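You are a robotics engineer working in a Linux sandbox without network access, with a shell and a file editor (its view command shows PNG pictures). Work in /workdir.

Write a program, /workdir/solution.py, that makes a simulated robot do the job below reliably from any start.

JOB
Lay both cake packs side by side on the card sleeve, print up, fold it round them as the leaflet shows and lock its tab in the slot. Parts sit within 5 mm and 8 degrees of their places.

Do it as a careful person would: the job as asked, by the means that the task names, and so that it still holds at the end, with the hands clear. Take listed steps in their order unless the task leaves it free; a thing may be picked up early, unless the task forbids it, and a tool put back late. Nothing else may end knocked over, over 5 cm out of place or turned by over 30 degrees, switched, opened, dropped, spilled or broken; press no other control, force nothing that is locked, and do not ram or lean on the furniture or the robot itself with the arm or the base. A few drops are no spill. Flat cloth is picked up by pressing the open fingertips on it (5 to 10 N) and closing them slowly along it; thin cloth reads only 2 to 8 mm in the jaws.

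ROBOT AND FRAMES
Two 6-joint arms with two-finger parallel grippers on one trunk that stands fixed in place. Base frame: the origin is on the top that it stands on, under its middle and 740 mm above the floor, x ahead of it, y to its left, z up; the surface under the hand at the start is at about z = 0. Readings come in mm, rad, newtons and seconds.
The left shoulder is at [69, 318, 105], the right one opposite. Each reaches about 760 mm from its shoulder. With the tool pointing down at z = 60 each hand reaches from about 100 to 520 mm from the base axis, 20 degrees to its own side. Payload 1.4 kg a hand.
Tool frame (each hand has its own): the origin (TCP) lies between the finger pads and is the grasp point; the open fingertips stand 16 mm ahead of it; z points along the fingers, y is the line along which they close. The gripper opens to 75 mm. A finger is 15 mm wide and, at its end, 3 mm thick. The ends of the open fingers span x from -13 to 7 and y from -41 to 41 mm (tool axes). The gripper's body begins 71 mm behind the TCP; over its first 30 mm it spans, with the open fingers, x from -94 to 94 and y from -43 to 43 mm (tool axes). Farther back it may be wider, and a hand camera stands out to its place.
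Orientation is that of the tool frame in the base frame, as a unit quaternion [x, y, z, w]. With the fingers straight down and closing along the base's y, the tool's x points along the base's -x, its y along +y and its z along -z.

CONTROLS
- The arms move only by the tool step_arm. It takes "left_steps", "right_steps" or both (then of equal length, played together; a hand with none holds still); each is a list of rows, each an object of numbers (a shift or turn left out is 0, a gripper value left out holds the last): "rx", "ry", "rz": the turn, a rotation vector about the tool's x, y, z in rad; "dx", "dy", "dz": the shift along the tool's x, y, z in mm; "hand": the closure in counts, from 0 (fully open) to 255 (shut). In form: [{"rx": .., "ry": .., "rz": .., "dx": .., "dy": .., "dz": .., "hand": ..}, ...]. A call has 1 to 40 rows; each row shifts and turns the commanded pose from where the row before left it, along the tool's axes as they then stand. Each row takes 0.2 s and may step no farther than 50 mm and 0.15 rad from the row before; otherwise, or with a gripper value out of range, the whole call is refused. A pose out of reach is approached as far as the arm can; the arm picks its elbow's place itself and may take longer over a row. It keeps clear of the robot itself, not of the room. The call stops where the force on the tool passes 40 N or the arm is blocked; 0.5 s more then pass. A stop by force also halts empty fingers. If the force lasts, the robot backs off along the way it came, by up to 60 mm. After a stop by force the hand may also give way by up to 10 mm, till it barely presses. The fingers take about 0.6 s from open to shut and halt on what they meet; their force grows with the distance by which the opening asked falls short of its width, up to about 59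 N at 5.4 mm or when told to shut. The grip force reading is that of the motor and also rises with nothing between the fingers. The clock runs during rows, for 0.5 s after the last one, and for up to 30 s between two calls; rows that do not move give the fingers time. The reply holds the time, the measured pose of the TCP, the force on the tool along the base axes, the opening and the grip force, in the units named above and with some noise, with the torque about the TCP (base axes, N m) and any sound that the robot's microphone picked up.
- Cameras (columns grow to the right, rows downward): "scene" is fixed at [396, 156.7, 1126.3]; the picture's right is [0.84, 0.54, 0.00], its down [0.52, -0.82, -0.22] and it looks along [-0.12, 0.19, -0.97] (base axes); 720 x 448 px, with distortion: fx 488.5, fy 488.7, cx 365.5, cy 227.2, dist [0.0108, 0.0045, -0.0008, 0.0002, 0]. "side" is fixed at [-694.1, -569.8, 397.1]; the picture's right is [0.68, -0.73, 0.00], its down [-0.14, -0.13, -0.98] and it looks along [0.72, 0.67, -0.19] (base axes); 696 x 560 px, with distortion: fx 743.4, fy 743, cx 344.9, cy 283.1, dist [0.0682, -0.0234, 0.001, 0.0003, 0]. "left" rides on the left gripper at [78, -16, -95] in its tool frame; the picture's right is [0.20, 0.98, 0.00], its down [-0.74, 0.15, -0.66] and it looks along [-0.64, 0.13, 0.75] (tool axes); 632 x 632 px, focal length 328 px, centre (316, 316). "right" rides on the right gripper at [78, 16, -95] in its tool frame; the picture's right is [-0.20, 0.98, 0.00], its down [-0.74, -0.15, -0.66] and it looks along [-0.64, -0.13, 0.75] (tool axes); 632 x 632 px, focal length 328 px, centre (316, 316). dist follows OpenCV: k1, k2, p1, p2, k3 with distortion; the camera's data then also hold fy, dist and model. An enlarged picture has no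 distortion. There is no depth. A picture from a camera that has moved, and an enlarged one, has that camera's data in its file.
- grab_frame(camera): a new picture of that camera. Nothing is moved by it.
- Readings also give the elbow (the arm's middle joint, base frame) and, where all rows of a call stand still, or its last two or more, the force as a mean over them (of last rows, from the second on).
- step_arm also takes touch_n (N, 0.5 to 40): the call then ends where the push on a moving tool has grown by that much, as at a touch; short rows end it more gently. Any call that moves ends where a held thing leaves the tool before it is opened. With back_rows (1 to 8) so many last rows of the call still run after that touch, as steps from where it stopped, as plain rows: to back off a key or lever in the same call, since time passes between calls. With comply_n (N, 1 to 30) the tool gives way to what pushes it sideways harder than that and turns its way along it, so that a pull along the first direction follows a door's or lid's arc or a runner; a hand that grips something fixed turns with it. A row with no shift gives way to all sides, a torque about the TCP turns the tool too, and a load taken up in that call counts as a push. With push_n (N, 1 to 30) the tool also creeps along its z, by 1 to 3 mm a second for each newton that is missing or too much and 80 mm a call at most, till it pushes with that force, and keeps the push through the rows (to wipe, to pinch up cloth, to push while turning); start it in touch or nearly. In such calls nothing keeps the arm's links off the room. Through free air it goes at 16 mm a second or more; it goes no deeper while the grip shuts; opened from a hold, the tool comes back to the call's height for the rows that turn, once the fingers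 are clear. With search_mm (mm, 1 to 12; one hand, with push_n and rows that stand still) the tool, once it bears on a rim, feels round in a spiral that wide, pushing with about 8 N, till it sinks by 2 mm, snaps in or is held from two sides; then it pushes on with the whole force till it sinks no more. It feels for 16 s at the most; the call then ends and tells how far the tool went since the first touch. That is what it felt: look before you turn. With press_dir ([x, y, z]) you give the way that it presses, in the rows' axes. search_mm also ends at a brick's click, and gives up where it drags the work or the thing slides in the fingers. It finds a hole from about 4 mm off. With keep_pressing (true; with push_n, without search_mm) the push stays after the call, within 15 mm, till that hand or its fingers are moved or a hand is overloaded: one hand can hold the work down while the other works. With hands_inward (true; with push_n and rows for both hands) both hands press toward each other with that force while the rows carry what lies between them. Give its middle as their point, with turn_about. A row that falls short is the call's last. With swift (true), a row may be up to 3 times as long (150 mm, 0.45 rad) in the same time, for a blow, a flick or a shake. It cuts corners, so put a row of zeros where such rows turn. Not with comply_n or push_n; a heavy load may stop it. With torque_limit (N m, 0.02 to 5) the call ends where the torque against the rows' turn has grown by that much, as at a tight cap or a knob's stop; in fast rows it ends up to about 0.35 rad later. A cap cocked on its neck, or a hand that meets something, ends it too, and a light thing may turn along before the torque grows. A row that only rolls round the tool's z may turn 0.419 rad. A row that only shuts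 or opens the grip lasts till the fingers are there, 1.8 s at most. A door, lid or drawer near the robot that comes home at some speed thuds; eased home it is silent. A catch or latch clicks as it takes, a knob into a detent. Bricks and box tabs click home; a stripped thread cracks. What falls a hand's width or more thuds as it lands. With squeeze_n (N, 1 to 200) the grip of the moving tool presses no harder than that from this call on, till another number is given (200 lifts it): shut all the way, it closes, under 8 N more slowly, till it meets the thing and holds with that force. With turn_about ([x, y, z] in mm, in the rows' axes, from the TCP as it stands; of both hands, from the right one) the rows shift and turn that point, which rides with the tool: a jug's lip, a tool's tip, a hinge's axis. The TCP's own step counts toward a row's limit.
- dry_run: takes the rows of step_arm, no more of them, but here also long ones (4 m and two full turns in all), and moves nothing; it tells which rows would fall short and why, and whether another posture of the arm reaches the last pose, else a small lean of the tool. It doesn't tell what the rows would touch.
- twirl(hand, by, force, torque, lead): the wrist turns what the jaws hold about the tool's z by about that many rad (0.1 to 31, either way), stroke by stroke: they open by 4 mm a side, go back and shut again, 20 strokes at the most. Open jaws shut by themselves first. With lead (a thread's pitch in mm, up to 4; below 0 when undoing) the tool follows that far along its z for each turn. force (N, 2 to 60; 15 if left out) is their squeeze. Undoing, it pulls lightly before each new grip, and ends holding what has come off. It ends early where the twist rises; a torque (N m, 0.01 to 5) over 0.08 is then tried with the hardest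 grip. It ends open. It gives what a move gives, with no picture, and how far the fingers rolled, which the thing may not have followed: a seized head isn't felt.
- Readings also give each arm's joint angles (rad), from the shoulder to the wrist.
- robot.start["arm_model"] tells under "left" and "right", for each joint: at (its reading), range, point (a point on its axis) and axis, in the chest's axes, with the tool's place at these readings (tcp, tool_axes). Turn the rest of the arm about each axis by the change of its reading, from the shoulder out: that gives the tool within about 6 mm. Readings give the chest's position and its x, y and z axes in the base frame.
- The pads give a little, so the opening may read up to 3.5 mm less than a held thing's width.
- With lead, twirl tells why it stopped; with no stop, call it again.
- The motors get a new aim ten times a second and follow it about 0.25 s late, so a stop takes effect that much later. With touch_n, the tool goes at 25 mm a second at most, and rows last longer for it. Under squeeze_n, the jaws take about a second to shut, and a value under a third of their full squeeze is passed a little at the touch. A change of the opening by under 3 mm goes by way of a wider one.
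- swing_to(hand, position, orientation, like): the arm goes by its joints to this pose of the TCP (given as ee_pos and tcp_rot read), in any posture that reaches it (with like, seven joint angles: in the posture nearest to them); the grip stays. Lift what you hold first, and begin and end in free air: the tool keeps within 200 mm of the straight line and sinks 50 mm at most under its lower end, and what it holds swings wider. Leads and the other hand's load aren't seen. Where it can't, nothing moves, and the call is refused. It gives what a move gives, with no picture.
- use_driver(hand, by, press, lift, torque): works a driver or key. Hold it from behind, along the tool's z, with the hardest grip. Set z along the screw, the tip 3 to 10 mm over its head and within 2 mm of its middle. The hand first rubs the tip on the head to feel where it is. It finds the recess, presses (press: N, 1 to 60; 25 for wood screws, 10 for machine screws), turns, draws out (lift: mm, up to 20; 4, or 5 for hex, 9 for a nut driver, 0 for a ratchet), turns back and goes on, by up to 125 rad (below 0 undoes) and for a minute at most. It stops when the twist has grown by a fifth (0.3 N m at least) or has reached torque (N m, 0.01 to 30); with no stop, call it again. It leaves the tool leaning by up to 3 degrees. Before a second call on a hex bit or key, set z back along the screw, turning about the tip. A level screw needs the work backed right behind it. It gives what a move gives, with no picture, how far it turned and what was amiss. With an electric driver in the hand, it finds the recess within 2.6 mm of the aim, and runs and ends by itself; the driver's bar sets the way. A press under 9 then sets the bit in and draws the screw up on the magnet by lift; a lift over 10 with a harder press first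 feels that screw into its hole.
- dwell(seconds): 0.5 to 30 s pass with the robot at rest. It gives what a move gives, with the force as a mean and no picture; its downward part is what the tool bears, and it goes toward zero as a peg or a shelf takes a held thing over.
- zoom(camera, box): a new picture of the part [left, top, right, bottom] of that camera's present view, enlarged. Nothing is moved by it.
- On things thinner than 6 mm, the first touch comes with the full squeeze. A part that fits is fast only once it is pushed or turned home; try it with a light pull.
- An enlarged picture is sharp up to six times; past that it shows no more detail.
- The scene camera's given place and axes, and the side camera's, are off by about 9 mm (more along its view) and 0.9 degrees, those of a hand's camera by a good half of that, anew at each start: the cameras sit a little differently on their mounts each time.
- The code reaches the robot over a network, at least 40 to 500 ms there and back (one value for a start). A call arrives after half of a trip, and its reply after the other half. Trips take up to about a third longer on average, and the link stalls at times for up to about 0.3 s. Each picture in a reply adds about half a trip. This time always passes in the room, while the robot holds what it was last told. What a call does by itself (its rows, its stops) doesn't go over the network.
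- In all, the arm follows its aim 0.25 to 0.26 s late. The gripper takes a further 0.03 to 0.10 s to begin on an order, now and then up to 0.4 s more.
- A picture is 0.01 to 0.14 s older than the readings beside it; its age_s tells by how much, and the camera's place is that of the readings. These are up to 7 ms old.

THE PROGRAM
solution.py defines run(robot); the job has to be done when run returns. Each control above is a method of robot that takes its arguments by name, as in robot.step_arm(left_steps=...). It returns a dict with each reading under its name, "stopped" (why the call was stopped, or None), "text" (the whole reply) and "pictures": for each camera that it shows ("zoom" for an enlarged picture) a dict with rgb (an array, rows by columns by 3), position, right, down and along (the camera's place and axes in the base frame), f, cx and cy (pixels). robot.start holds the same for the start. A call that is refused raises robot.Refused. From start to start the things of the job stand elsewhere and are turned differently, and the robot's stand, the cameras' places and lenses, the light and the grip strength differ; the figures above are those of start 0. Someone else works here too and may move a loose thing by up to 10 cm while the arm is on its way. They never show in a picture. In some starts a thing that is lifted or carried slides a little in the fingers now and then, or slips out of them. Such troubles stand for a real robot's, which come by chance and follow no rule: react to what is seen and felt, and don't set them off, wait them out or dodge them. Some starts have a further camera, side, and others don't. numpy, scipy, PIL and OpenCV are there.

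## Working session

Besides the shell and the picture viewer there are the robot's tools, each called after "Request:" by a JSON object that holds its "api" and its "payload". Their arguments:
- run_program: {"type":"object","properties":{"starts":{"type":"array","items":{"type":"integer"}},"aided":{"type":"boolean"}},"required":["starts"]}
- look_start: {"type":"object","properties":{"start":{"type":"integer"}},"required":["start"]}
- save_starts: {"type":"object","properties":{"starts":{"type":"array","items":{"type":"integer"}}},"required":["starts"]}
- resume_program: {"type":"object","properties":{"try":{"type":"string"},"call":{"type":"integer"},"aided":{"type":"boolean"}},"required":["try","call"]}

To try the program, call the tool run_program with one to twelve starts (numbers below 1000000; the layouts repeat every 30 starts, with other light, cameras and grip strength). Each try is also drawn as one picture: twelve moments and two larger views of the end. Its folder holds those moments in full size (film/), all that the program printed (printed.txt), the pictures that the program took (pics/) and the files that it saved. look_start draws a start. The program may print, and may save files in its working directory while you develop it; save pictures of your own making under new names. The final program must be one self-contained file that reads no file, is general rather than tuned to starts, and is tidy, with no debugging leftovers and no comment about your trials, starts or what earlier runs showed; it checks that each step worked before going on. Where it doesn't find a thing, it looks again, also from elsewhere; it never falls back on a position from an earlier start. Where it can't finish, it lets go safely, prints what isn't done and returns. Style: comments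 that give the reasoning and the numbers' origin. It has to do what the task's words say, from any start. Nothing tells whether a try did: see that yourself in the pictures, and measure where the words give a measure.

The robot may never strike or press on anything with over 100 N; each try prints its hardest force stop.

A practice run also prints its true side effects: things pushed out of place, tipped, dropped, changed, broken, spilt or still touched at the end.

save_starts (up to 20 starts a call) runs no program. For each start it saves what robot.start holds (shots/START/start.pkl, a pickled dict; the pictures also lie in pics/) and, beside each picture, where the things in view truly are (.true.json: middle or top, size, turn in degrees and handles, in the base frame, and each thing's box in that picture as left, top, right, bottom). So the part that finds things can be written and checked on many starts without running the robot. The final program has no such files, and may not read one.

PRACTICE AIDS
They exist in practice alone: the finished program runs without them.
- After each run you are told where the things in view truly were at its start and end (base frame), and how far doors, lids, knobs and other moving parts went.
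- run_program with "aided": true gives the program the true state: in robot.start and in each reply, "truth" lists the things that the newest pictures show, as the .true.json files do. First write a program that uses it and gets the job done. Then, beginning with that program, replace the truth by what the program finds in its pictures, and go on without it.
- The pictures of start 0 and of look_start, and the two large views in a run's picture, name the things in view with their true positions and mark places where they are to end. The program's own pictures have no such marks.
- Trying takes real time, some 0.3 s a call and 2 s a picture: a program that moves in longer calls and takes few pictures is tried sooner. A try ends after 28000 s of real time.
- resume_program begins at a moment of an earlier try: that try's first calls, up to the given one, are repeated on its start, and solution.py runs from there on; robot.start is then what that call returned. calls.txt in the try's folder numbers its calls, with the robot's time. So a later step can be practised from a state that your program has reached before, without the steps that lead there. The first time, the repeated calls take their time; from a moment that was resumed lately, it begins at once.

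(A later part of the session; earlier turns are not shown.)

```bash
cd /workdir; for s in 7 8 11; do echo == $s; grep -E "dbg \(?'?stroke|Setback" runs/042_start$s/log.txt | cut -c1-170 | head -60; done
```

```text
== 7
37 dbg stroke [-48.3 -89.3  34.5] read [-41.9 -89.7  34.9] true [-38.5 -77.8  24. ] N12 way69 B[-0.5 31.   2.8] A[ -0.5 -31.1   3.6] w62.1 miss6.4 F[-0.7, -6.3, 12.1] T[ 
46 dbg stroke [-134.7   27.2   -8.2] read [-141.9   28.6   -7.4] true [-134.6   33.2  -13. ] N12 way45 B[29.7 31.5  3.1] A[ 29.6 -30.6   3.5] w62.1 miss7.4 F[-2.8, -2.9, 
55 dbg stroke [-67.5  54.2 -29.3] read [-67.5  60.6 -28.6] true [-68.9  24.8 -11. ] N12 way0 B[64.3  0.6  2.3] A[126.5   0.1   2.2] w62.2 miss8.2 F[-2.0, -4.0, 6.8] T[ 35
64 dbg stroke [-29.7  49.9 -34.1] read [-30.3  56.4 -33.4] true [-39.5  13.6 -11. ] N12 way0 B[64.6  1.3  2.5] A[126.8   1.1   2. ] w62.2 miss8.3 F[-3.4, -4.3, 9.6] T[ 39
73 dbg stroke [-24.2  26.7 -33.9] read [-29.1  32.9 -33.2] true [-40.7  -9.5  -9. ] N12 way0 B[63.5  0.   2.4] A[125.6  -0.    1.8] w62.1 miss8.8 F[-4.3, -5.4, 8.0] T[ 42
84 dbg stroke [-33.2  35.4 -35.4] read [-31.7  43.9 -34.8] true [-46.  -15.2  -7. ] N12 way0 B[64.6 -0.9  3. ] A[126.8  -0.8   1.1] w62.2 miss9.8 F[-2.6, -2.7, 8.3] T[ 46
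95 dbg stroke [ -8.6  58.5 -34.1] read [  0.3  67.8 -33.2] true [-11.8  20.2 -11. ] N12 way0 B[64.8 -1.7  0.3] A[126.9  -1.5   0.5] w62.1 miss15.6 F[-2.2, -3.1, 9.2] T[ 4
105 dbg stroke [  4.7  55.5 -34.6] read [  9.   63.5 -33.1] true [-5.5 14.2 -8. ] N12 way0 B[64.6  0.2 -0.3] A[126.5   0.3   0.1] w61.9 miss13.3 F[0.8, -0.9, 11.2] T[484 
116 dbg stroke [  9.1  51.6 -31.9] read [ 13.5  62.  -31.1] true [-2.4  3.8 -2. ] N12 way0 B[65.2  1.1  0.4] A[127.1   1.4   0.4] w61.9 miss13.9 F[0.8, -1.3, 11.1] T[487 
126 dbg stroke [ 14.   55.2 -34.2] read [ 19.6  69.4 -33.7] true [ 0. -0. -0.] N12 way0 B[64.3 -0.5  0.4] A[126.2  -0.2  -0.1] w61.9 miss17.1 F[0.6, -2.2, 11.7] T[488 571
136 dbg stroke [ 14.2  56.8 -34.2] read [ 19.3  68.5 -33.6] true [-0.1  1.  -0. ] N12 way0 B[63.8  2.   0.1] A[125.7   2.2   0.2] w61.9 miss14.8 F[-0.1, -1.7, 9.6] T[488 
148 dbg stroke [ 13.8  56.4 -33.8] read [ 19.8  68.4 -33.5] true [ 0. -0. -0.] N12 way0 B[63.5 -0.5  0.3] A[125.4  -0.    0.1] w61.9 miss14.6 F[-0.2, -5.5, 8.1] T[488 571
160 dbg stroke [ 15.3  57.  -33.7] read [ 19.4  67.9 -33.1] true [-0.1  1.  -1. ] N12 way0 B[64.2 -0.5  0.1] A[126.1   0.4   0.2] w61.9 miss13.7 F[0.0, -2.9, 7.2] T[489 5
172 dbg stroke [ 17.   60.1 -35. ] read [ 21.3  71.1 -34.7] true [0. 0. 0.] N12 way0 B[63.9 -0.8  0.6] A[125.8  -0.6   0.3] w61.9 miss13.0 F[1.5, -2.4, 10.7] T[491 572 17
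182 dbg stroke [ 17.7  60.5 -34.9] read [ 20.6  68.6 -34.3] true [-0.5  3.  -2. ] N12 way0 B[64.6  0.8 -0.3] A[126.5   1.   -0. ] w61.9 miss10.6 F[0.9, -1.8, 7.6] T[491 5
194 dbg stroke [ 18.4  59.8 -34.9] read [ 22.3  70.9 -34.6] true [ 0.  0. -0.] N12 way0 B[64.2 -0.8  0.5] A[126.1  -0.6   0.2] w61.9 miss12.9 F[1.7, -0.7, 9.3] T[491 569 
204 dbg stroke [ 19.   61.8 -34.8] read [ 23.5  70.5 -34.2] true [ 3.6 12.9 -4. ] N12 way0 B[63.7  0.5 -0.6] A[125.5   0.6  -0.2] w61.9 miss11.8 F[-2.1, -3.0, 8.6] T[486 
216 dbg stroke [ 15.6  54.7 -34.8] read [ 19.8  69.5 -33.9] true [-0.3  1.  -1. ] N12 way0 B[66.3 -0.1  0.1] A[128.    0.6  -0.3] w61.7 miss18.0 F[0.8, -2.4, 10.6] T[486 
228 dbg stroke [ 16.7  57.8 -35.5] read [ 21.2  68.5 -34.8] true [-0.6  1.9 -1. ] N12 way0 B[63.   1.2  0. ] A[124.9   1.1  -0.4] w61.9 miss13.8 F[-0.2, -1.7, 7.8] T[487 
240 dbg stroke [ 16.   56.3 -34.4] read [ 20.5  73.2 -34.3] true [-1.2  3.8  0. ] N12 way0 B[65.  -1.1  0. ] A[126.9  -1.6  -0.4] w61.9 miss18.5 F[0.6, -2.6, 8.4] T[487 5
252 dbg stroke [ 18.9  55.9 -33.9] read [ 24.6  72.6 -33.6] true [ 3.3  6.2 -1. ] N12 way0 B[64.8 -0.9 -0.1] A[126.5  -1.   -0.4] w61.7 miss19.0 F[-0.2, -3.2, 10.3] T[485
262 dbg stroke [ 17.   52.9 -34.6] read [ 21.1  68.1 -33.8] true [ 0. -0. -1.] N12 way0 B[64.1  0.6 -0.6] A[125.8   1.1  -0.8] w61.7 miss18.0 F[0.2, -2.8, 10.4] T[485 551
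272 dbg stroke [ 16.7  52.9 -34.1] read [ 19.9  68.4 -33.8] true [-0.7  1.9 -1. ] N12 way0 B[63.9  2.  -0.9] A[125.6   1.7  -0.8] w61.7 miss17.1 F[0.2, -3.3, 11.6] T[486 
282 dbg stroke [ 19.3  54.5 -35.3] read [ 25.   74.9 -34.6] true [ 3.   6.4 -1. ] N12 way0 B[65.1  1.2 -0. ] A[126.8   1.4  -0.8] w61.7 miss23.2 F[0.0, -5.0, 9.0] T[482 5
292 dbg stroke [ 13.8  48.6 -32. ] read [ 17.4  64.6 -31.3] true [-0.4  0.9 -1. ] N12 way0 B[64.8  0.4 -0.5] A[126.5   0.5  -1. ] w61.7 miss18.5 F[0.7, -3.6, 11.5] T[483 
304 dbg stroke [ 17.1  53.5 -35.1] read [ 22.   69.5 -34.6] true [ 0.6  1.3 -0. ] N12 way0 B[64.9 -0.8 -0.7] A[126.8  -1.   -0.9] w61.9 miss18.4 F[-0.3, -2.6, 10.3] T[483
314 dbg stroke [ 17.2  53.  -34.1] read [ 19.7  69.6 -33.3] true [ 0.  0. -0.] N12 way0 B[65.3  0.6 -0.5] A[127.    1.1  -1.2] w61.7 miss19.0 F[-0.2, -5.4, 11.1] T[484 54
324 dbg stroke [ 16.6  53.7 -33.9] read [ 19.2  69.3 -33.1] true [ 0.  0. -0.] N12 way0 B[65.6  1.  -0.3] A[127.3   1.2  -0.8] w61.7 miss18.0 F[-0.4, -3.9, 9.8] T[484 547
336 dbg stroke [ 16.2  54.6 -33.7] read [ 20.5  66.9 -33.3] true [ 0.9  0.4 -0. ] N12 way0 B[61.2  0.6  0.8] A[123.1   0.8  -0.3] w61.9 miss14.4 F[0.3, -3.3, 6.8] T[484 5
346 dbg stroke [ 16.5  56.2 -33.8] read [ 19.6  70.9 -33.8] true [ 0.  0. -0.] N12 way0 B[65.6  1.1 -0.6] A[127.3   0.8  -0.9] w61.7 miss15.8 F[1.8, -1.9, 11.4] T[486 549
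356 dbg stroke [ 18.7  58.4 -35.3] read [ 21.4  71.8 -34.6] true [ 0.  0. -0.] N12 way0 B[63.9  0.6 -0.2] A[125.6   1.   -0.9] w61.7 miss15.6 F[-0.7, -4.4, 10.2] T[486 54
367 dbg stroke [ 18.1  59.5 -35.1] read [ 20.6  71.6 -34.5] true [ 0.  0. -0.] N12 way0 B[64.7  0.2 -1.2] A[126.4   0.7  -1.7] w61.7 miss14.3 F[-2.1, -4.6, 11.9] T[486 55
377 dbg stroke [ 17.8  60.  -34.9] read [ 20.3  72.3 -34.4] true [ 0.  0. -0.] N12 way0 B[65.   1.9  0.1] A[126.7   1.9  -0.8] w61.7 miss14.2 F[2.1, -1.8, 11.5] T[486 550
389 dbg stroke [ 17.9  60.2 -34.8] read [ 20.5  70.1 -34. ] true [-0.3  3.1 -1. ] N12 way0 B[64.7 -1.3 -0.3] A[126.6  -1.1  -0.5] w61.9 miss12.7 F[0.9, -2.8, 7.2] T[485 5
399 dbg stroke [ 19.2  61.1 -35.4] read [ 22.7  81.1 -34.8] true [ 1.6 10.7 -1. ] N12 way0 B[64.9  1.4  0.6] A[126.6   1.5  -1. ] w61.7 miss22.4 F[0.1, -3.4, 9.2] T[480 5
Setback: the sleeve does not get to a place with room for folding
412 dbg stroke [ 17.1  53.  -34.3] read [ 19.5  69.5 -33.5] true [ 0.  0. -0.] N12 way0 B[64.8  1.3 -0.5] A[126.5   1.4  -1.3] w61.7 miss18.8 F[0.5, -3.2, 12.7] T[482 541
424 dbg stroke [ 16.9  54.6 -33.8] read [ 19.7  67.9 -33.4] true [ 0.  0. -1.] N12 way0 B[62.9  0.6  0. ] A[124.8   0.6  -0.6] w61.9 miss14.8 F[0.1, -2.4, 7.1] T[483 542 
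435 dbg stroke [ 16.5  54.7 -33.4] read [ 18.4  67.9 -32.7] true [ 0.  0. -0.] N12 way0 B[63.6  1.4  0.2] A[125.5   1.7  -0.8] w61.9 miss15.1 F[-1.0, -3.1, 7.7] T[483 542
445 dbg stroke [ 16.8  55.1 -33.3] read [ 18.8  68.6 -32.7] true [ 0.  0. -0.] N12 way0 B[66.   0.3 -0.7] A[127.7   0.6  -0.9] w61.7 miss15.3 F[-0.5, -5.1, 8.8] T[483 542
455 dbg stroke [ 16.3  55.7 -32.8] read [ 17.7  68.4 -32.5] true [ 0. -0. -1.] N12 way0 B[64.7  1.6 -0.6] A[126.4   2.1  -0.9] w61.7 miss13.8 F[0.9, -2.9, 9.4] T[484 543 
465 dbg stroke [ 15.8  55.9 -32.8] read [ 17.4  62.  -31.2] true [-0.2  6.7 -3. ] N12 way0 B[64.9  0.8 -1.1] A[127.    1.5  -0.5] w62.1 miss10.2 F[0.5, -1.2, 7.1] T[481 5
475 dbg stroke [ 12.6  50.3 -28.7] read [ 13.5  69.3 -27.9] true [-0.7 12.5  0. ] N12 way0 B[62.7  3.5 -0.2] A[124.3   3.5  -1.6] w61.7 miss21.1 F[0.5, -4.5, 9.9] T[475 5
485 dbg stroke [ 12.8  39.1 -28. ] read [ 13.1  57.6 -27.3] true [ 0.5 -0.8  0. ] N12 way0 B[66.1  1.5  0.3] A[127.8   1.7  -1.1] w61.7 miss20.5 F[2.7, -2.0, 11.9] T[476 
496 dbg stroke [ 12.   41.  -27.7] read [ 12.7  56.9 -26.9] true [-0.  0. -0.] N12 way0 B[65.3  2.4 -0.6] A[126.8   2.7  -1.5] w61.5 miss18.0 F[-1.1, -6.3, 10.5] T[477 52
507 dbg stroke [ 12.   42.5 -27.4] read [ 12.7  56.9 -26.9] true [-0.  0. -0.] N12 way0 B[64.4  2.6 -0.6] A[126.1   2.4  -1.3] w61.7 miss15.8 F[-0.7, -3.7, 8.7] T[477 530
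517 dbg stroke [ 11.8  43.4 -27.3] read [ 12.4  56.7 -26.9] true [ 0.8  0.5 -0. ] N12 way0 B[64.4  2.4 -1.2] A[126.1   2.8  -1.2] w61.7 miss14.5 F[1.8, -1.4, 9.7] T[477 5
527 dbg stroke [ 11.3  43.1 -27. ] read [ 10.4  58.6 -26.5] true [-1.6  2.5 -1. ] N12 way0 B[64.7  1.6 -0.2] A[126.4   1.7  -1.4] w61.7 miss16.9 F[-0.9, -4.9, 11.0] T[478
537 dbg stroke [ 13.   41.1 -26.5] read [ 12.3  54.8 -26.1] true [ 0.8  0.6 -0. ] N12 way0 B[63.9  3.7 -0.8] A[125.6   3.7  -0.9] w61.7 miss14.8 F[1.1, -2.5, 9.8] T[477 5
548 dbg stroke [ 11.9  40.8 -26. ] read [ 11.7  55.1 -25.6] true [ 0. -0. -0.] N12 way0 B[64.7  1.   0.1] A[126.4   1.3  -1.3] w61.7 miss15.5 F[0.9, -3.6, 10.4] T[478 528
560 dbg stroke [ 12.3  41.  -26. ] read [ 12.7  62.9 -25.5] true [ 1.6  8.3 -0. ] N12 way0 B[64.7  1.2  0.3] A[126.4   1.1  -1.6] w61.7 miss23.4 F[-1.2, -5.1, 9.8] T[472 
572 dbg stroke [ 11.6  34.  -25.9] read [ 11.6  50.  -25. ] true [ 0.3 -2.2 -1. ] N12 way0 B[65.2  1.3 -0.5] A[126.9   1.9  -1.3] w61.7 miss18.1 F[-0.1, -4.6, 10.1] T[475
583 dbg stroke [ 11.9  37.3 -25.5] read [ 11.4  52.1 -24.7] true [ 0.6 -0.8  0. ] N12 way0 B[64.8  1.5  0.1] A[126.5   1.3  -1.4] w61.7 miss16.9 F[1.8, -2.9, 12.7] T[476 
595 dbg stroke [ 11.3  38.1 -25.3] read [ 11.5  51.3 -24.6] true [-0.8 -0.6  0. ] N12 way0 B[63.5 -0.2 -0.9] A[125.2  -0.2  -1.5] w61.7 miss15.2 F[1.7, -2.4, 12.2] T[477 
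607 dbg stroke [ 11.2  39.2 -25.2] read [ 11.3  52.7 -24.9] true [ 0. -0.  0.] N12 way0 B[64.3  0.3 -0.7] A[126.    0.6  -1.6] w61.7 miss14.7 F[-1.5, -5.3, 9.4] T[477 527
617 dbg stroke [ 11.   39.7 -25.2] read [ 10.7  53.3 -25.1] true [ 0. -0.  0.] N12 way0 B[63.5  3.1 -0.9] A[125.2   2.7  -1.2] w61.7 miss14.2 F[0.0, -3.3, 9.0] T[477 527 
628 dbg stroke [ 11.7  39.6 -25. ] read [ 11.9  54.5 -24.6] true [0.2 1.4 0. ] N12 way0 B[65.4  1.1 -1.1] A[127.    1.1  -2.1] w61.7 miss16.2 F[0.0, -4.1, 11.0] T[476 526
640 dbg stroke [ 10.2  38.3 -24.9] read [ 10.8  52.3 -24.4] true [-0.  0.  0.] N12 way0 B[64.7  1.7 -0.8] A[126.3   1.7  -1.8] w61.7 miss15.3 F[-0.9, -5.5, 8.4] T[476 527
652 dbg stroke [ 10.4  38.8 -24.8] read [ 10.7  51.2 -24.4] true [-0.6  0.8 -1. ] N12 way0 B[64.3  0.7 -1.7] A[126.    0.9  -1.7] w61.7 miss13.7 F[0.4, -4.1, 10.8] T[476 
664 dbg stroke [ 10.2  38.2 -24.2] read [ 10.5  50.7 -23.8] true [ 0.  0. -0.] N12 way0 B[64.1 -0.  -0.9] A[125.8  -0.1  -1.6] w61.7 miss13.6 F[-0.1, -4.1, 11.8] T[476 52
== 8
36 dbg stroke [-138.3  -44.1    2.4] read [-145.5  -28.3    2.3] true [-133.6  -28.3    6. ] N12 way175 B[101.9 -15.4  -0.2] A[156.2  15.8  -0.5] w62.6 miss17.7 F[-1.3, -
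45 dbg stroke [-105.    82.3  -28.2] read [-105.3   84.6  -27.8] true [-92.4  61.5 -18. ] N12 way41 B[ 4.4 15.   3. ] A[ 57.6 -16.2   2.8] w61.7 miss2.8 F[-5.9, -2.4, 11.
54 dbg stroke [-78.2  49.7 -35.5] read [-77.8  52.4 -34.7] true [-75.3  30.4 -23. ] N12 way6 B[64.   0.3  3.3] A[125.9   0.2   2.6] w61.9 miss4.0 F[-1.0, -4.9, 10.5] T[ 3
65 dbg stroke [-54.7  49.2 -34. ] read [-55.7  51.  -33.6] true [-62.1   8.1 -12. ] N12 way0 B[63.7 -1.8  2.6] A[125.6  -1.8   2.4] w61.9 miss2.2 F[-3.0, -4.8, 10.6] T[ 4
76 dbg stroke [-23.2  27.3 -33. ] read [-28.8  25.4 -32.2] true [-37.5 -12.9 -11. ] N12 way0 B[65.7 -0.5  2.5] A[127.4  -0.5   2.5] w61.7 miss5.0 F[-2.7, -2.8, 8.8] T[ 43
85 dbg stroke [ 13.9  49.7 -34.2] read [ 17.   60.4 -33.7] true [ 2.   8.8 -8. ] N12 way0 B[63.5  1.7  1.6] A[125.4   1.5   1.4] w61.9 miss12.7 F[-3.1, -3.0, 10.9] T[ 432
97 dbg stroke [ -5.6  34.3 -35.4] read [  0.8  48.2 -34.9] true [-13.9 -12.1  -5. ] N12 way0 B[64.8 -0.2  1.8] A[126.7   0.    1.6] w61.9 miss16.8 F[-3.1, -1.4, 9.9] T[44
108 dbg stroke [ -6.2  54.6 -35. ] read [ -2.4  60.  -34.1] true [-10.7  20.6 -13. ] N12 way0 B[64.8 -1.5  1.2] A[126.5  -1.3   1.5] w61.7 miss9.4 F[-1.9, 0.2, 8.6] T[456
118 dbg stroke [  2.1  45.4 -29.7] read [  0.2  36.4 -28.2] true [-4.7  6.  -4. ] N12 way0 B[66.  -0.3  0.6] A[127.7   0.    1.5] w61.7 miss7.2 F[0.6, 1.2, 9.5] T[459 543
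127 dbg stroke [  4.9  35.6 -24.9] read [  4.8  31.7 -23.7] true [-3.4 -2.3  0. ] N12 way0 B[63.1  1.1  0.9] A[124.7   1.    1.5] w61.7 miss2.4 F[-0.9, -1.9, 7.4] T[462 5
137 dbg stroke [  7.8  37.  -24. ] read [  6.7  35.9 -22.8] true [-3.  -3.3  1. ] N12 way0 B[63.6  0.6  0.6] A[125.3   0.5   1.2] w61.7 miss2.1 F[0.0, -0.3, 6.4] T[466 54
148 dbg stroke [  9.7  40.6 -24.2] read [ 10.2  42.  -23. ] true [ 2.7  4.2 -1. ] N12 way0 B[65.7 -0.2  0.8] A[127.4  -0.1   1.2] w61.7 miss5.0 F[-0.7, -0.6, 6.6] T[462 5
158 dbg stroke [  7.3  36.9 -23.9] read [  8.8  42.9 -22.9] true [-0.4  0.9 -1. ] N12 way0 B[65.7 -0.3  0.6] A[127.3  -0.1   0.8] w61.6 miss9.0 F[2.0, -0.7, 8.9] T[462 53
168 dbg stroke [  6.5  35.6 -22.7] read [  5.5  35.1 -21.4] true [ 0.9  0.4 -0. ] N12 way0 B[66.1  0.4  0.6] A[127.8   0.8   1. ] w61.7 miss3.0 F[2.7, -0.6, 10.1] T[461 5
178 dbg stroke [  6.1  34.4 -22.1] read [  8.4  41.2 -21.2] true [ 0.6  1.3 -1. ] N12 way0 B[63.8  1.4 -0. ] A[125.4   1.6   0.1] w61.6 miss9.7 F[0.2, -2.0, 9.6] T[460 53
188 dbg stroke [  5.7  33.  -21.2] read [  6.3  37.8 -19.9] true [ 0.5  1.3 -1. ] N12 way0 B[65.8  0.1 -0.2] A[127.4   0.4  -0.1] w61.6 miss8.4 F[-1.8, -3.5, 10.9] T[460 
198 dbg stroke [  4.6  31.6 -20.2] read [  6.4  38.7 -19.4] true [ 0.5  1.3 -1. ] N12 way0 B[65.4  0.  -0.1] A[127.    0.3   0. ] w61.6 miss9.8 F[-1.1, -4.0, 10.6] T[459 
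209 dbg stroke [  4.   30.5 -19.4] read [  5.5  32.  -17.9] true [ 0.9  0.4 -0. ] N12 way0 B[66.4 -0.3 -0.2] A[128.1   0.1   0.4] w61.7 miss5.8 F[0.1, -0.4, 7.0] T[458 53
219 dbg stroke [  3.6  29.8 -18.9] read [  4.7  34.2 -17.6] true [-0.4  0.9 -1. ] N12 way0 B[65.4  0.7 -0.2] A[127.    1.    0.1] w61.6 miss7.9 F[2.1, -0.5, 11.9] T[458 5
229 dbg stroke [  3.1  28.5 -18. ] read [  3.6  23.3 -16.6] true [ 0.5  1.3 -0. ] N12 way0 B[63.5  0.6 -0.5] A[125.1   0.6   0.2] w61.7 miss3.7 F[-1.6, -2.0, 9.1] T[457 5
239 dbg stroke [  2.7  26.7 -17.7] read [  3.5  30.6 -16.6] true [ 0.  0. -0.] N12 way0 B[64.4  1.9 -0.3] A[126.1   2.    0. ] w61.7 miss7.1 F[2.8, -0.2, 10.0] T[457 530 
251 dbg stroke [  2.3  26.4 -17.2] read [  2.3  24.6 -16.4] true [-0.5  0.9 -0. ] N12 way0 B[63.7  1.3 -0.4] A[125.4   1.2   0.2] w61.7 miss0.8 F[1.2, 0.3, 6.6] T[456 529
261 dbg stroke [  2.4  25.  -16.8] read [  3.7  30.4 -15.4] true [-0.1  2.2 -0. ] N12 way0 B[65.7  1.1 -0.3] A[127.3   1.5  -0.1] w61.6 miss9.1 F[2.9, -0.6, 12.4] T[455 5
273 dbg stroke [  1.9  24.  -16. ] read [  3.3  31.6 -15.2] true [-0.5  0.9 -1. ] N12 way0 B[66.2  1.5 -0.5] A[127.8   1.5  -0.4] w61.6 miss9.9 F[0.4, -2.8, 9.5] T[455 52
285 dbg stroke [  2.   23.  -15.3] read [  0.3  17.6 -14.3] true [-0.5  0.9 -1. ] N12 way0 B[64.2  1.  -0.1] A[125.9   0.6   0.6] w61.7 miss4.5 F[0.4, 2.9, 9.8] T[455 526
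295 dbg stroke [  2.1  21.1 -14.4] read [  3.1  27.  -13.4] true [ 0.9  0.5 -0. ] N12 way0 B[66.6  1.1 -0.4] A[128.2   1.5  -0.1] w61.6 miss8.9 F[2.3, -1.5, 10.7] T[454 5
305 dbg stroke [  2.   19.9 -13.7] read [  1.   22.3 -12.7] true [-0.5  0.9 -1. ] N12 way0 B[65.4  1.7 -0.7] A[127.1   1.7  -0.3] w61.7 miss5.1 F[0.4, -2.0, 7.7] T[454 52
315 dbg stroke [  1.9  19.5 -13.5] read [  2.   21.8 -12.2] true [-0.  0.  0.] N12 way0 B[66.1  0.8 -0.8] A[127.7   1.2  -0.5] w61.6 miss5.8 F[1.7, 0.3, 8.1] T[454 524 14
326 dbg stroke [  1.8  19.3 -13.4] read [  1.9  21.9 -12.2] true [-0.  0.  0.] N12 way0 B[65.9  0.9 -0.8] A[127.6   1.   -0.3] w61.7 miss5.8 F[0.6, -0.8, 8.6] T[454 524 1
338 dbg stroke [  2.   19.  -13.3] read [  1.6  17.8 -12.3] true [-0.  0.  0.] N12 way0 B[64.2  3.5 -1. ] A[125.9   3.5  -0.3] w61.7 miss1.5 F[2.4, 1.0, 10.2] T[454 524 1
349 dbg stroke [  2.4  18.5 -13.1] read [  3.1  21.6 -11.8] true [0.3 1.4 0. ] N12 way0 B[65.6  0.5 -1.1] A[127.2   0.8  -0.8] w61.6 miss6.7 F[1.7, -0.7, 10.5] T[453 523 
359 dbg stroke [  1.7  18.6 -12.8] read [  0.1  22.8 -11.4] true [-0.  0. -1.] N12 way0 B[66.   0.6 -1.1] A[127.6   1.   -0.9] w61.6 miss8.0 F[0.3, -2.5, 11.4] T[453 523 
369 dbg stroke [  1.4  17.9 -12.7] read [  1.8  24.3 -11.7] true [0.3 1.4 0. ] N12 way0 B[65.9  1.2 -0.9] A[127.5   1.3  -0.6] w61.6 miss9.0 F[0.6, -1.2, 9.9] T[452 522 1
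379 dbg stroke [  1.7  17.  -12. ] read [  1.1  17.3 -10.9] true [-0.8 -0.5  0. ] N12 way0 B[65.9  0.7 -1. ] A[127.6   0.9  -0.5] w61.7 miss2.9 F[0.8, -1.7, 8.0] T[453 52
389 dbg stroke [  1.8  17.4 -11.8] read [  1.8  16.3 -10.3] true [0. 0. 0.] N12 way0 B[65.6  0.8 -0.4] A[127.3   1.4   0.1] w61.7 miss2.6 F[1.7, 0.5, 8.1] T[453 523 148] 
Setback: the sleeve does not get to a place with room for folding
403 dbg stroke [  0.6  17.7 -12.1] read [  3.   17.4 -10.9] true [ 0.3  1.4 -1. ] N12 way0 B[64.3  0.6 -0.7] A[126.    0.9  -0.2] w61.7 miss4.0 F[-1.5, -2.0, 7.9] T[452 5
413 dbg stroke [  1.7  17.7 -11.6] read [  1.   12.1 -10.2] true [-0.  0. -0.] N12 way0 B[63.1  1.2 -1. ] A[124.8   1.6  -0.2] w61.7 miss4.1 F[0.8, 0.5, 7.3] T[452 522 14
423 dbg stroke [  0.5  13.9 -10.6] read [ 0.9 18.5 -9.5] true [ 0.6 -0.8 -0. ] N12 way0 B[65.4  1.  -1.4] A[127.    1.3  -1. ] w61.6 miss7.7 F[0.2, -0.8, 9.0] T[450 520 1
435 dbg stroke [  1.   14.  -10.5] read [ 0.9 15.2 -9.4] true [-0.8 -4.2 -0. ] N12 way0 B[65.2  0.2 -1.4] A[126.8   0.4  -1.2] w61.6 miss4.0 F[-1.5, -3.7, 9.8] T[453 523 
445 dbg stroke [  1.1  17.6 -10.5] read [ 0.4 16.6 -9.3] true [ 0. -0. -0.] N12 way0 B[65.5  0.9 -1.5] A[127.2   1.   -1. ] w61.7 miss2.1 F[0.7, -0.2, 7.7] T[453 523 146]
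455 dbg stroke [  1.8  17.4 -10.3] read [ 1.1 18.7 -9.2] true [-0.3  2.2 -0. ] N12 way0 B[66.6  2.1 -1. ] A[128.3   2.4  -0.4] w61.7 miss4.0 F[1.1, -0.1, 5.8] T[452 521 1
465 dbg stroke [ 1.6 15.1 -9.9] read [ 1.8 17.6 -9. ] true [-0.  0. -0.] N12 way0 B[65.9  1.3 -1.5] A[127.5   1.8  -1.2] w61.6 miss5.0 F[0.0, -2.0, 10.1] T[452 521 146] f
475 dbg stroke [ 1.5 14.7 -9.6] read [ 1.4 17.9 -8.8] true [-0.  0. -1.] N12 way0 B[65.5  0.5 -1.3] A[127.1   0.6  -1.1] w61.6 miss5.3 F[1.3, -1.7, 11.4] T[452 521 145] f
485 dbg stroke [ 1.5 14.  -9.2] read [ 1.2 17.5 -8.7] true [-0.  0.  0.] N12 way0 B[65.3  1.4 -1.4] A[126.9   1.6  -1.3] w61.6 miss5.0 F[0.9, -2.5, 10.8] T[452 521 145] f
495 dbg stroke [ 1.3 14.4 -9.2] read [ 0.9 14.3 -7.9] true [-0.2 -1.4  0. ] N12 way0 B[66.6  1.7 -1.5] A[128.2   2.   -1.1] w61.6 miss3.1 F[1.9, 0.1, 9.1] T[452 522 145] 
505 dbg stroke [ 1.2 15.  -9.1] read [-0.1 16.7 -8.5] true [0.2 1.4 0. ] N12 way0 B[65.6  2.  -1. ] A[127.3   2.   -0.6] w61.7 miss3.6 F[0.0, -1.9, 7.1] T[451 521 145] f[
515 dbg stroke [ 1.3 14.2 -8.5] read [ 0.2 13.6 -7.1] true [0. 0. 0.] N12 way0 B[66.3  0.8 -1.4] A[127.9   1.5  -1. ] w61.6 miss3.0 F[0.3, -1.4, 8.5] T[451 521 145] f[0, 
525 dbg stroke [ 0.9 13.9 -8.7] read [ 0.2 15.4 -7.6] true [-0.6  0.8 -1. ] N12 way0 B[65.4  0.7 -1.8] A[127.    1.   -1.4] w61.6 miss4.3 F[0.0, -1.5, 8.6] T[451 520 144]
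535 dbg stroke [ 0.6 13.1 -8.4] read [ 0.1 13.7 -7.4] true [ 0.  0. -0.] N12 way0 B[65.4  1.6 -1.7] A[127.    2.   -1.3] w61.6 miss3.2 F[-0.7, -1.7, 8.6] T[451 520 144] f
545 dbg stroke [ 1.1 13.1 -8.5] read [ 0.6 14.2 -7.4] true [ 0.8  0.6 -0. ] N12 way0 B[65.6  0.3 -1.9] A[127.2   0.5  -1.5] w61.6 miss3.9 F[0.8, -0.6, 9.2] T[450 520 144]
554 dbg stroke [ 1.  12.5 -8.2] read [ 1.3 15.  -7.5] true [-0.6  0.8 -0. ] N12 way0 B[66.   1.7 -1.8] A[127.6   1.7  -1.4] w61.6 miss4.4 F[-0.1, -1.8, 10.3] T[450 519 14
564 dbg stroke [ 0.5 11.2 -7.6] read [-0.1 11.7 -6.1] true [ 0.8  0.6 -1. ] N12 way0 B[65.9  0.5 -1.6] A[127.5   1.   -1.3] w61.6 miss4.2 F[1.7, -1.1, 10.5] T[449 519 143
575 dbg stroke [ 0.5 10.8 -7.2] read [-0.4 12.  -6.1] true [0. 0. 0.] N12 way0 B[66.9  1.  -1.5] A[128.5   1.6  -1. ] w61.6 miss4.2 F[0.4, -1.3, 9.3] T[449 519 143] f[0, 
585 dbg stroke [ 0.3 10.1 -6.9] read [-0.3 12.4 -6.1] true [-0.6  0.8  0. ] N12 way0 B[66.   1.3 -1.6] A[127.6   1.6  -1.4] w61.6 miss4.4 F[0.0, -2.1, 8.6] T[449 518 143]
595 dbg stroke [ 0.4  9.8 -6.8] read [ 1.   9.1 -5.7] true [0. 0. 0.] N12 way0 B[64.1  2.7 -1.9] A[125.8   2.9  -1.3] w61.7 miss2.4 F[0.2, -0.9, 7.4] T[448 518 143] f[0, 
606 dbg stroke [ 0.7  8.9 -6.8] read [ 1.7  8.5 -5.5] true [0. 0. 0.] N12 way0 B[64.4  1.9 -1.8] A[126.1   1.8  -1.2] w61.7 miss3.0 F[-0.3, -0.8, 7.3] T[448 518 143] f[0,
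616 dbg stroke [ 1.   8.7 -6.7] read [ 2.5  7.  -5.3] true [0. 0. 0.] N12 way0 B[65.2  2.3 -2. ] A[126.9   2.6  -1.2] w61.7 miss2.5 F[0.0, -1.4, 7.7] T[448 517 143] f[0, 
628 dbg stroke [ 1.6  8.1 -6.7] read [ 3.4  7.9 -5.5] true [ 1.  2. -2.] N12 way0 B[66.   2.  -2.5] A[127.7   2.1  -1.6] w61.7 miss3.5 F[0.2, -3.3, 9.7] T[446 516 141] f[
640 dbg stroke [-0.1  6.2 -5. ] read [ 0.3  7.3 -3.8] true [-0.  0. -0.] N12 way0 B[66.7  2.8 -1.8] A[128.3   2.8  -1.2] w61.6 miss4.2 F[3.2, -0.1, 10.1] T[446 516 141] f
== 11
32 dbg stroke [-77.5  80.8 -34.4] read [-84.   87.1 -33.9] true [-76.5  69.1 -23. ] N12 way20 B[ 45.5 -26.    5. ] A[76.4 27.6  4.3] w61.9 miss9.0 F[-1.6, -3.5, 7.9] T[ 2
41 dbg stroke [-45.1  66.4 -34.5] read [-46.1  68.5 -33.8] true [-47.   53.1 -26. ] N12 way5 B[67.8 15.4  4.5] A[121.5 -15.4   3.9] w61.9 miss2.3 F[-1.9, -4.5, 11.9] T[ 3
51 dbg stroke [-39.2  45.8 -34.7] read [-42.2  46.3 -33.8] true [-53.8   1.9 -11. ] N12 way0 B[64.7 -1.3  5. ] A[126.6  -0.9   3.9] w61.9 miss3.5 F[-2.1, -6.1, 10.8] T[ 3
60 dbg stroke [-33.   39.7 -34.3] read [-30.   42.8 -33.4] true [-41.7   5.6 -14. ] N12 way0 B[63.9  0.6  3.6] A[126.2   0.4   3.4] w62.3 miss6.6 F[-3.7, -5.7, 11.5] T[ 4
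69 dbg stroke [-41.1  30.9 -35.4] read [-41.8  31.9 -34.5] true [-46.4  12.8 -23. ] N12 way0 B[64.6  0.7  3.9] A[126.5   1.    3.5] w61.9 miss3.2 F[-2.6, -3.3, 10.3] T[45
79 dbg stroke [  8.8  46.5 -34.2] read [  4.5  38.1 -33.1] true [-6.  -0.4 -2. ] N12 way0 B[64.   0.3  2.1] A[125.9   0.3   2.7] w61.9 miss7.8 F[-0.5, 0.6, 8.4] T[462 554
88 dbg stroke [ 11.4  44.9 -32. ] read [ 15.7  54.6 -31.1] true [-1.1  0.9 -2. ] N12 way0 B[65.1  0.2  2.1] A[127.    0.2   2.3] w61.9 miss13.1 F[2.6, -2.7, 12.4] T[462 5
97 dbg stroke [ 17.5  53.3 -35.4] read [ 22.9  64.8 -34.7] true [ 1.5  3.3 -4. ] N12 way0 B[65.  -0.2  2.2] A[126.9  -0.2   2.2] w61.9 miss14.8 F[1.3, -3.1, 11.2] T[460 5
109 dbg stroke [ 14.2  53.5 -33.5] read [  9.   42.3 -32.5] true [-0.9  3.9 -3. ] N12 way0 B[66.  -0.6  1.7] A[127.9  -0.5   2.6] w61.9 miss11.4 F[0.0, -0.5, 7.1] T[460 5
118 dbg stroke [ 11.7  46.9 -30. ] read [  8.6  36.5 -28.7] true [ 0.4  2.2 -2. ] N12 way0 B[63.1  0.5  1.8] A[125.    0.5   2.4] w61.9 miss9.5 F[0.2, -0.7, 9.4] T[458 53
127 dbg stroke [  9.9  41.7 -28.3] read [  8.9  36.9 -27.3] true [ 0.   3.2 -2. ] N12 way0 B[65.2 -0.5  1.2] A[127.1  -0.5   1.8] w61.9 miss4.0 F[1.1, -1.7, 10.3] T[456 5
136 dbg stroke [  8.9  38.6 -26.4] read [  9.1  34.6 -25.4] true [-0.3  0.9 -1. ] N12 way0 B[65.3  0.5  1.7] A[127.2   0.6   2.3] w61.9 miss2.9 F[1.0, 0.2, 8.0] T[456 530
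148 dbg stroke [  7.6  35.6 -25.3] read [  4.1  26.3 -24. ] true [-2.8 -1.1 -1. ] N12 way0 B[63.3  0.4  1.8] A[125.2   0.6   2.3] w61.9 miss8.6 F[-1.1, -0.4, 7.4] T[458 5
160 dbg stroke [  8.1  32.8 -24.1] read [  8.1  30.  -23.6] true [-0.2 -2.2 -1. ] N12 way0 B[65.2 -2.8  1.9] A[127.1  -2.9   2.3] w61.9 miss2.1 F[-0.1, -2.0, 7.3] T[456 5
172 dbg stroke [  8.1  34.1 -23.1] read [ 10.4  36.4 -22.4] true [ 1.5  1.7 -2. ] N12 way0 B[64.5 -2.   1.5] A[126.4  -1.8   1.8] w61.9 miss4.7 F[0.4, -0.2, 8.6] T[454 52
181 dbg stroke [  6.5  31.8 -21.1] read [  8.4  35.3 -19.9] true [ 1.9  3.1 -3. ] N12 way0 B[63.8 -0.4  1.7] A[125.7  -0.3   2. ] w61.9 miss7.0 F[0.6, -2.3, 7.2] T[452 52
192 dbg stroke [  3.6  29.2 -18.5] read [  2.2  19.6 -18.3] true [ 0. -0. -0.] N12 way0 B[62.  -1.4  1.5] A[123.9  -1.2   2.3] w61.9 miss9.4 F[1.6, 1.1, 10.9] T[452 522 1
204 dbg stroke [  4.2  25.7 -17.9] read [  4.   19.4 -17.4] true [-0.5  0.9 -1. ] N12 way0 B[62.9 -0.5  1.2] A[124.8  -0.4   1.9] w61.9 miss5.7 F[1.5, 1.5, 8.9] T[451 518
216 dbg stroke [  4.   22.4 -16.5] read [  3.9  18.  -16.1] true [-0.5  0.9 -1. ] N12 way0 B[63.4 -1.5  1.1] A[125.2  -1.8   1.9] w61.9 miss3.9 F[1.5, 1.2, 8.6] T[450 515
225 dbg stroke [  4.2  19.  -15.5] read [  6.5  20.  -14.2] true [ 2.6  1.5 -2. ] N12 way0 B[64.3 -0.3  1.5] A[126.2  -0.6   1.9] w61.9 miss5.0 F[0.7, -1.0, 7.2] T[446 51
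237 dbg stroke [  1.   16.6 -13. ] read [  3.2  18.4 -11.9] true [-0.  0. -0.] N12 way0 B[65.3 -1.1  1.1] A[127.2  -0.7   1.3] w61.9 miss5.0 F[0.4, -0.9, 7.9] T[446 511 1
249 dbg stroke [  1.3  16.3 -12.2] read [  1.4  15.5 -11.4] true [-0.6  0.8 -1. ] N12 way0 B[66.7  0.6  1.3] A[128.6   0.6   1.7] w61.9 miss1.4 F[1.7, 0.1, 10.0] T[446 51
259 dbg stroke [  1.1  14.6 -10.8] read [  1.7  13.2 -10. ] true [-0.  0. -1.] N12 way0 B[64.8  1.5  1.1] A[127.1   1.2   1.6] w62.3 miss0.9 F[1.2, -1.8, 7.2] T[445 509 1
271 dbg stroke [  1.   13.4 -10. ] read [ 1.7 10.4 -9.3] true [-0.8 -0.6  0. ] N12 way0 B[64.2 -0.5  1.3] A[126.1  -0.7   1.8] w61.9 miss2.2 F[1.4, -0.1, 9.4] T[446 508 1
280 dbg stroke [ 2.2 11.5 -9.1] read [ 2.1  8.8 -8. ] true [-1.2 -3.4  0. ] N12 way0 B[63.6 -1.   1.1] A[125.5  -0.9   1.4] w61.9 miss1.6 F[1.3, -0.6, 6.8] T[447 508 143]
290 dbg stroke [ 2.9 14.3 -9.3] read [ 3.7 14.1 -8.2] true [ 1.6  1.2 -1. ] N12 way0 B[65.8 -0.   1.3] A[127.7   0.4   1.6] w61.9 miss2.9 F[1.8, -1.6, 7.7] T[445 507 142]
302 dbg stroke [ 1.7 12.6 -8.1] read [ 1.3 11.  -7.2] true [-0.  0. -1.] N12 way0 B[65.7 -1.4  1. ] A[127.6  -1.4   1.3] w61.9 miss0.8 F[-0.9, -2.3, 10.6] T[445 507 141] 
313 dbg stroke [ 1.7 12.  -7.9] read [ 2.6 11.3 -7. ] true [ 0.8  0.6 -0. ] N12 way0 B[64.9 -1.   1. ] A[126.8  -0.9   1.2] w61.9 miss2.0 F[0.4, -2.5, 6.8] T[444 506 141]
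325 dbg stroke [ 1.  10.7 -7.3] read [ 0.4 11.2 -6.5] true [-0.  0. -0.] N12 way0 B[65.1 -1.8  1.4] A[127.   -1.4   1.5] w61.9 miss2.7 F[3.2, 0.2, 8.8] T[444 506 141] f[0
337 dbg stroke [ 0.8 10.2 -7.1] read [ 0.1 11.  -6.2] true [-0.  0. -1.] N12 way0 B[65.4  0.   0.9] A[127.3   0.1   1. ] w61.9 miss3.1 F[-0.4, -3.1, 8.2] T[443 506 140] f
348 dbg stroke [ 0.6  9.4 -6.9] read [ 1.1 10.2 -6.1] true [-0.  0.  0.] N12 way0 B[65.8 -1.3  0.9] A[127.7  -1.    0.9] w61.9 miss3.0 F[-0.1, -1.2, 6.1] T[443 505 140] f
358 dbg stroke [ 0.3  9.2 -6.6] read [ 0.8 10.2 -5.6] true [0.8 0.6 0. ] N12 way0 B[64.3  1.2  1.1] A[126.2   1.2   0.9] w61.9 miss3.7 F[0.4, -1.1, 9.3] T[442 505 140] f[
368 dbg stroke [ 0.4  9.  -6.6] read [-1.  10.3 -5.4] true [0. 0. 0.] N12 way0 B[65.7  0.8  0.8] A[127.6   1.2   0.9] w61.9 miss4.5 F[1.6, 0.3, 8.9] T[442 505 140] f[0, 0
377 dbg stroke [ 0.1  8.6 -6.6] read [-0.1  8.2 -5.4] true [0. 0. 0.] N12 way0 B[62.4  0.2  0.8] A[124.3   0.3   1.1] w61.9 miss2.5 F[0.6, -0.4, 7.8] T[442 505 140] f[0, 
388 dbg stroke [-0.5  9.1 -6.7] read [-1.1  8.5 -6.1] true [0. 0. 0.] N12 way0 B[64.7  0.7  1. ] A[126.6   0.4   1. ] w61.9 miss1.0 F[-0.8, 0.5, 8.6] T[442 505 140] f[0, 
Setback: the sleeve does not get to a place with room for folding
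404 dbg stroke [ 0.4  7.6 -6.7] read [ 2.1  8.7 -5.8] true [-0.6  0.8 -1. ] N12 way0 B[64.7  1.2  0.9] A[126.6   1.3   1.3] w61.9 miss3.9 F[-0.1, -1.3, 6.8] T[442 504 139
414 dbg stroke [ 0.5  8.2 -6. ] read [ 1.2  6.9 -4.7] true [0. 0. 0.] N12 way0 B[62.6  1.   1. ] A[124.5   1.    1.2] w61.9 miss2.0 F[-0.5, -0.6, 7.7] T[442 504 139] f[0,
424 dbg stroke [-0.   7.6 -5.9] read [-1.1  8.8 -4.9] true [0. 0. 0.] N12 way0 B[64.1  0.3  0.6] A[126.    0.5   0.6] w61.9 miss3.7 F[-0.9, -0.7, 10.5] T[441 503 139] f[0
435 dbg stroke [ 0.1  7.2 -5.9] read [ 0.7 11.1 -5.2] true [0. 0. 0.] N12 way0 B[64.7 -0.9  1.1] A[126.6  -1.    0.8] w61.9 miss5.5 F[-0.5, -1.4, 11.4] T[441 503 139] f[0
447 dbg stroke [-0.4  6.8 -5.7] read [-1.6  8.9 -4.7] true [0. 0. 0.] N12 way0 B[65.1  0.5  1. ] A[127.    0.8   1. ] w61.9 miss4.7 F[0.5, -1.8, 8.8] T[441 503 139] f[0, 
456 dbg stroke [-0.6  6.5 -5.6] read [-1.9  7.8 -4.4] true [0. 0. 0.] N12 way0 B[62.7 -0.1  1. ] A[124.6   0.    0.8] w61.9 miss4.4 F[0.4, 0.5, 7.9] T[441 503 139] f[0, 0
468 dbg stroke [-0.6  6.2 -5.6] read [-1.4  7.7 -4.5] true [0. 0. 0.] N12 way0 B[64.5  1.8  0.7] A[126.4   1.6   0.7] w61.9 miss4.2 F[-1.7, 0.4, 8.2] T[441 503 139] f[0, 
478 dbg stroke [-1.   5.4 -5.4] read [-3.6  7.5 -4.5] true [-1.3  1.5 -2. ] N12 way0 B[64.6  0.4  1.3] A[126.5   0.7   0.8] w61.9 miss5.2 F[-1.3, -0.5, 9.6] T[440 501 137
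Setback: the tab did not lock
```

```bash
cd /workdir; sed -n 1,400p runs/042_start7/log.txt | grep -Ev "travel miss" | sed -n '14,24p;105,135p' | cut -c1-260; ls runs/042_start7 runs/042_start7/film | head -40 | tr '\n' ' '
```

```text
        T[ 228  298 -139] f[0, 0, 20] P(-147.0,24.5,20/7) P(-174.8,-85.2,20/130)
10 see hand [0, 1, 2] ok[0, 1, 2] no[] [174  43  16]/[183  43  16] 0.4s jump[-5.9 -0.9 -1.4] B[ 227  306 -140] f[ 0  0 20] P(-174.7,-85.0,20/130) P(-147.3,24.7,20/7)
        T[ 228  298 -139] f[0, 0, 20] P(-147.0,24.5,20/7) P(-174.8,-85.2,20/130)
room leaflet [386.2 193.3] -141.0 edges [701.4  90.3 522.6 621.7] offsets [-0.2  0.3  0.9 -0.6 -2.5  2.3] shift [-1.9  7.3 -1.2] true leaflet [393.3 185.5]
10 > bring_sleeve [74s]
plan [227.3 306.5] -140.0 -> [440.8 506.7] 119.0 room [-27.4  46.2] cam 1.0 len 738 aside [(0, array([410. , 300. ,   0.8]))]
10 > pick_up [75s]
13 see hand [0, 1, 2] ok[1, 2] no[] [ 2 96 56]/[ 2 96 56] 0.3s jump[1.2 2.8 1.4] B[ 226  308 -139] f[ 0  0 20] P(-174.9,-85.1,20/129) P(-147.4,24.8,20/7)
        T[ 228  298 -139] f[0, 0, 20] P(-147.0,24.5,20/7) P(-174.8,-85.2,20/130)
14 settle 1.4 -> 1.4 in 0
15 settle 0.8 -> 0.8 in 0
92 settle 2.8 -> 0.9 in 2
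94 < press sunk -1.5 B[64.9 -1.7  0.5] A[126.8  -1.5   0.5] w61.9 miss0.3 F[1.6, -0.1, 10.7]
95 dbg stroke [ -8.6  58.5 -34.1] read [  0.3  67.8 -33.2] true [-11.8  20.2 -11. ] N12 way0 B[64.8 -1.7  0.3] A[126.9  -1.5   0.5] w62.1 miss15.6 F[-2.2, -3.1, 9.2] T[ 477  585 -178] f[0, 0, 19] P(129.2,204.6,20/46) P(76.2,290.5,20/44)
98 see hand [0, 1, 2] ok[0] no[] [129   0   0]/[134   0   0] 0.3s jump[13.9 13.6 -0.2] B[ 479  590 -179] f[ 0  0 19] P(74.2,289.3,20/45) P(128.4,203.9,20/46)
        T[ 478  586 -178] f[0, 0, 19] P(130.3,205.6,20/46) P(77.2,291.5,20/44)
98 < stroke B[65.8 70.  59.2] A[133.2  37.2  57.3] w75.0 miss1.0 FNone T[ 478  586 -178] f[0, 0, 19] P(130.3,205.6,20/46) P(77.2,291.5,20/44)
plan [479.4 590.5] -179.0 -> [440.7 506.7] 119.0 room [-65.2  46.1] cam 1.0 len 185 aside []
98 > stroke [343s]
100 see hand [0, 1, 2] ok[0] no[] [127   0   0]/[127   0   0] 0.3s jump[-1.1  2.7 -0.6] B[ 478  592 -179] f[ 0  0 19] P(73.7,290.5,20/44) P(127.6,204.9,20/46)
        T[ 478  586 -178] f[0, 0, 19] P(130.3,205.6,20/46) P(77.2,291.5,20/44)
100 > press [348s]
102 settle 3.9 -> 1.2 in 1
104 < press sunk -2.1 B[64.6  0.1 -0.4] A[126.5   0.3   0.1] w61.9 miss0.1 F[-2.3, -0.6, 8.2]
105 dbg stroke [  4.7  55.5 -34.6] read [  9.   63.5 -33.1] true [-5.5 14.2 -8. ] N12 way0 B[64.6  0.2 -0.3] A[126.5   0.3   0.1] w61.9 miss13.3 F[0.8, -0.9, 11.2] T[484 572 174] f[0, 0, 19] P(107.8,208.4,20/54) P(43.3,286.1,20/52)
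108 see hand [0, 1, 2] ok[0] no[] [123   0   0]/[129   0   0] 0.3s jump[19.4 11.3  0. ] B[486 577 173] f[ 0  0 19] P(39.8,285.0,20/53) P(105.7,208.2,20/55)
        T[485 573 174] f[0, 0, 19] P(108.7,209.5,20/54) P(44.2,287.2,20/52)
108 < stroke B[72.3 72.4 57.7] A[137.9  36.1  56. ] w75.0 miss1.2 FNone T[485 573 174] f[0, 0, 19] P(108.7,209.5,20/54) P(44.2,287.2,20/52)
plan [485.7 577.4] 173.0 -> [441.  506.9] 119.0 room [-3616.     46.2] cam 1.0 len 188 aside []
108 > stroke [366s]
110 see hand [0, 1, 2] ok[0] no[] [129   0   0]/[129   0   0] 0.3s jump[-1.2  2.  -0.1] B[485 579 173] f[ 0  0 19] P(39.7,286.0,20/53) P(105.3,208.9,20/54)
        T[485 573 174] f[0, 0, 19] P(108.7,209.5,20/54) P(44.2,287.2,20/52)
110 > press [372s]
113 settle 3.8 -> 1.1 in 2
115 < press sunk -1.7 B[65.1  1.1  0.1] A[127.2   1.4   0.5] w62.1 miss0.4 F[-0.2, 0.5, 8.7]
116 dbg stroke [  9.1  51.6 -31.9] read [ 13.5  62.  -31.1] true [-2.4  3.8 -2. ] N12 way0 B[65.2  1.1  0.4] A[127.1   1.4   0.4] w61.9 miss13.9 F[0.8, -1.3, 11.1] T[487 569 172] f[0, 0, 19] P(103.9,209.5,20/56) P(36.7,284.9,20/54)
119 see hand [0, 1, 2] ok[0] no[] [122   0   0]/[129   0   0] 0.4s jump[24.3 13.  -0.1] B[488 575 171] f[ 0  0 18] P(35.4,284.3,20/54) P(103.2,209.2,20/56)
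        T[488 571 172] f[0, 0, 19] P(104.6,211.6,20/56) P(37.4,287.0,20/54)
119 < stroke B[77.2 71.9 60.7] A[140.8  32.2  58.4] w75.0 miss0.8 FNone T[488 571 172] f[0, 0, 19] P(104.6,211.6,20/56) P(37.4,287.0,20/54)
plan [488.2 575.4] 171.0 -> [441.  506.9] 119.0 room [-3616.     46.2] cam 1.0 len 143 aside []
119 > stroke [392s]
121 see hand [0, 1, 2] ok[0] no[] [128   0   0]/[128   0   0] 0.3s jump[-1.3  2.1 -0.2] B[487 577 171] f[ 0  0 18] P(35.3,285.3,20/54) P(102.8,210.0,20/56)
runs/042_start7: calls.txt ck010_bring_sleeve.pkl ck1108_lay_packs.pkl ck1215_snug_packs.pkl ck1224_lock.pkl ck1262_tuck_in.pkl ck405_bring_sleeve.pkl ck806_bring_sleeve.pkl film film.png lag.pkl log.txt ov002.jpg ov004.jpg ov006.jpg ov008.jpg ov010.jpg ov013.jpg ov019.jpg ov031.jpg ov033.jpg ov040.jpg ov042.jpg ov049.jpg ov051.jpg ov058.jpg ov060.jpg ov067.jpg ov069.jpg ov076.jpg ov078.jpg ov087.jpg ov089.jpg ov098.jpg ov100.jpg ov1007.jpg ov1009.jpg ov1018.jpg ov1020.jpg 
```

```bash
cd /workdir; cat dev/mont.py | head -20; python3 dev/mont.py view/m.png 3 520 runs/042_start7/ov119.jpg runs/042_start7/ov121.jpg runs/042_start7/film/$(ls runs/042_start7/film | sed -n 4p)
```

```text
import sys, cv2, numpy as np, os
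def mont(files,out,cols=3,w=640,h=None):
    ims=[]
    for f in files:
        im=cv2.imread(f); hh=h or int(w*im.shape[0]/im.shape[1])
        s=w/im.shape[1]; im=cv2.resize(im,None,fx=s,fy=s,interpolation=cv2.INTER_AREA if s<1 else cv2.INTER_CUBIC)
        cv2.putText(im,os.path.basename(f)[:-4],(5,18),0,0.55,(0,0,255),2)
        ims.append(im)
    rows=[]
    for i in range(0,len(ims),cols):
        r=ims[i:i+cols]; H=max(x.shape[0] for x in r)
        r=[cv2.copyMakeBorder(x,0,H-x.shape[0],0,w-x.shape[1],0) for x in r]
        while len(r)<cols: r.append(np.zeros_like(r[0]))
        rows.append(np.hstack(r))
    cv2.imwrite(out,np.vstack(rows))
if __name__=='__main__':
    mont(sys.argv[4:],sys.argv[1],int(sys.argv[2]),int(sys.argv[3]))
```

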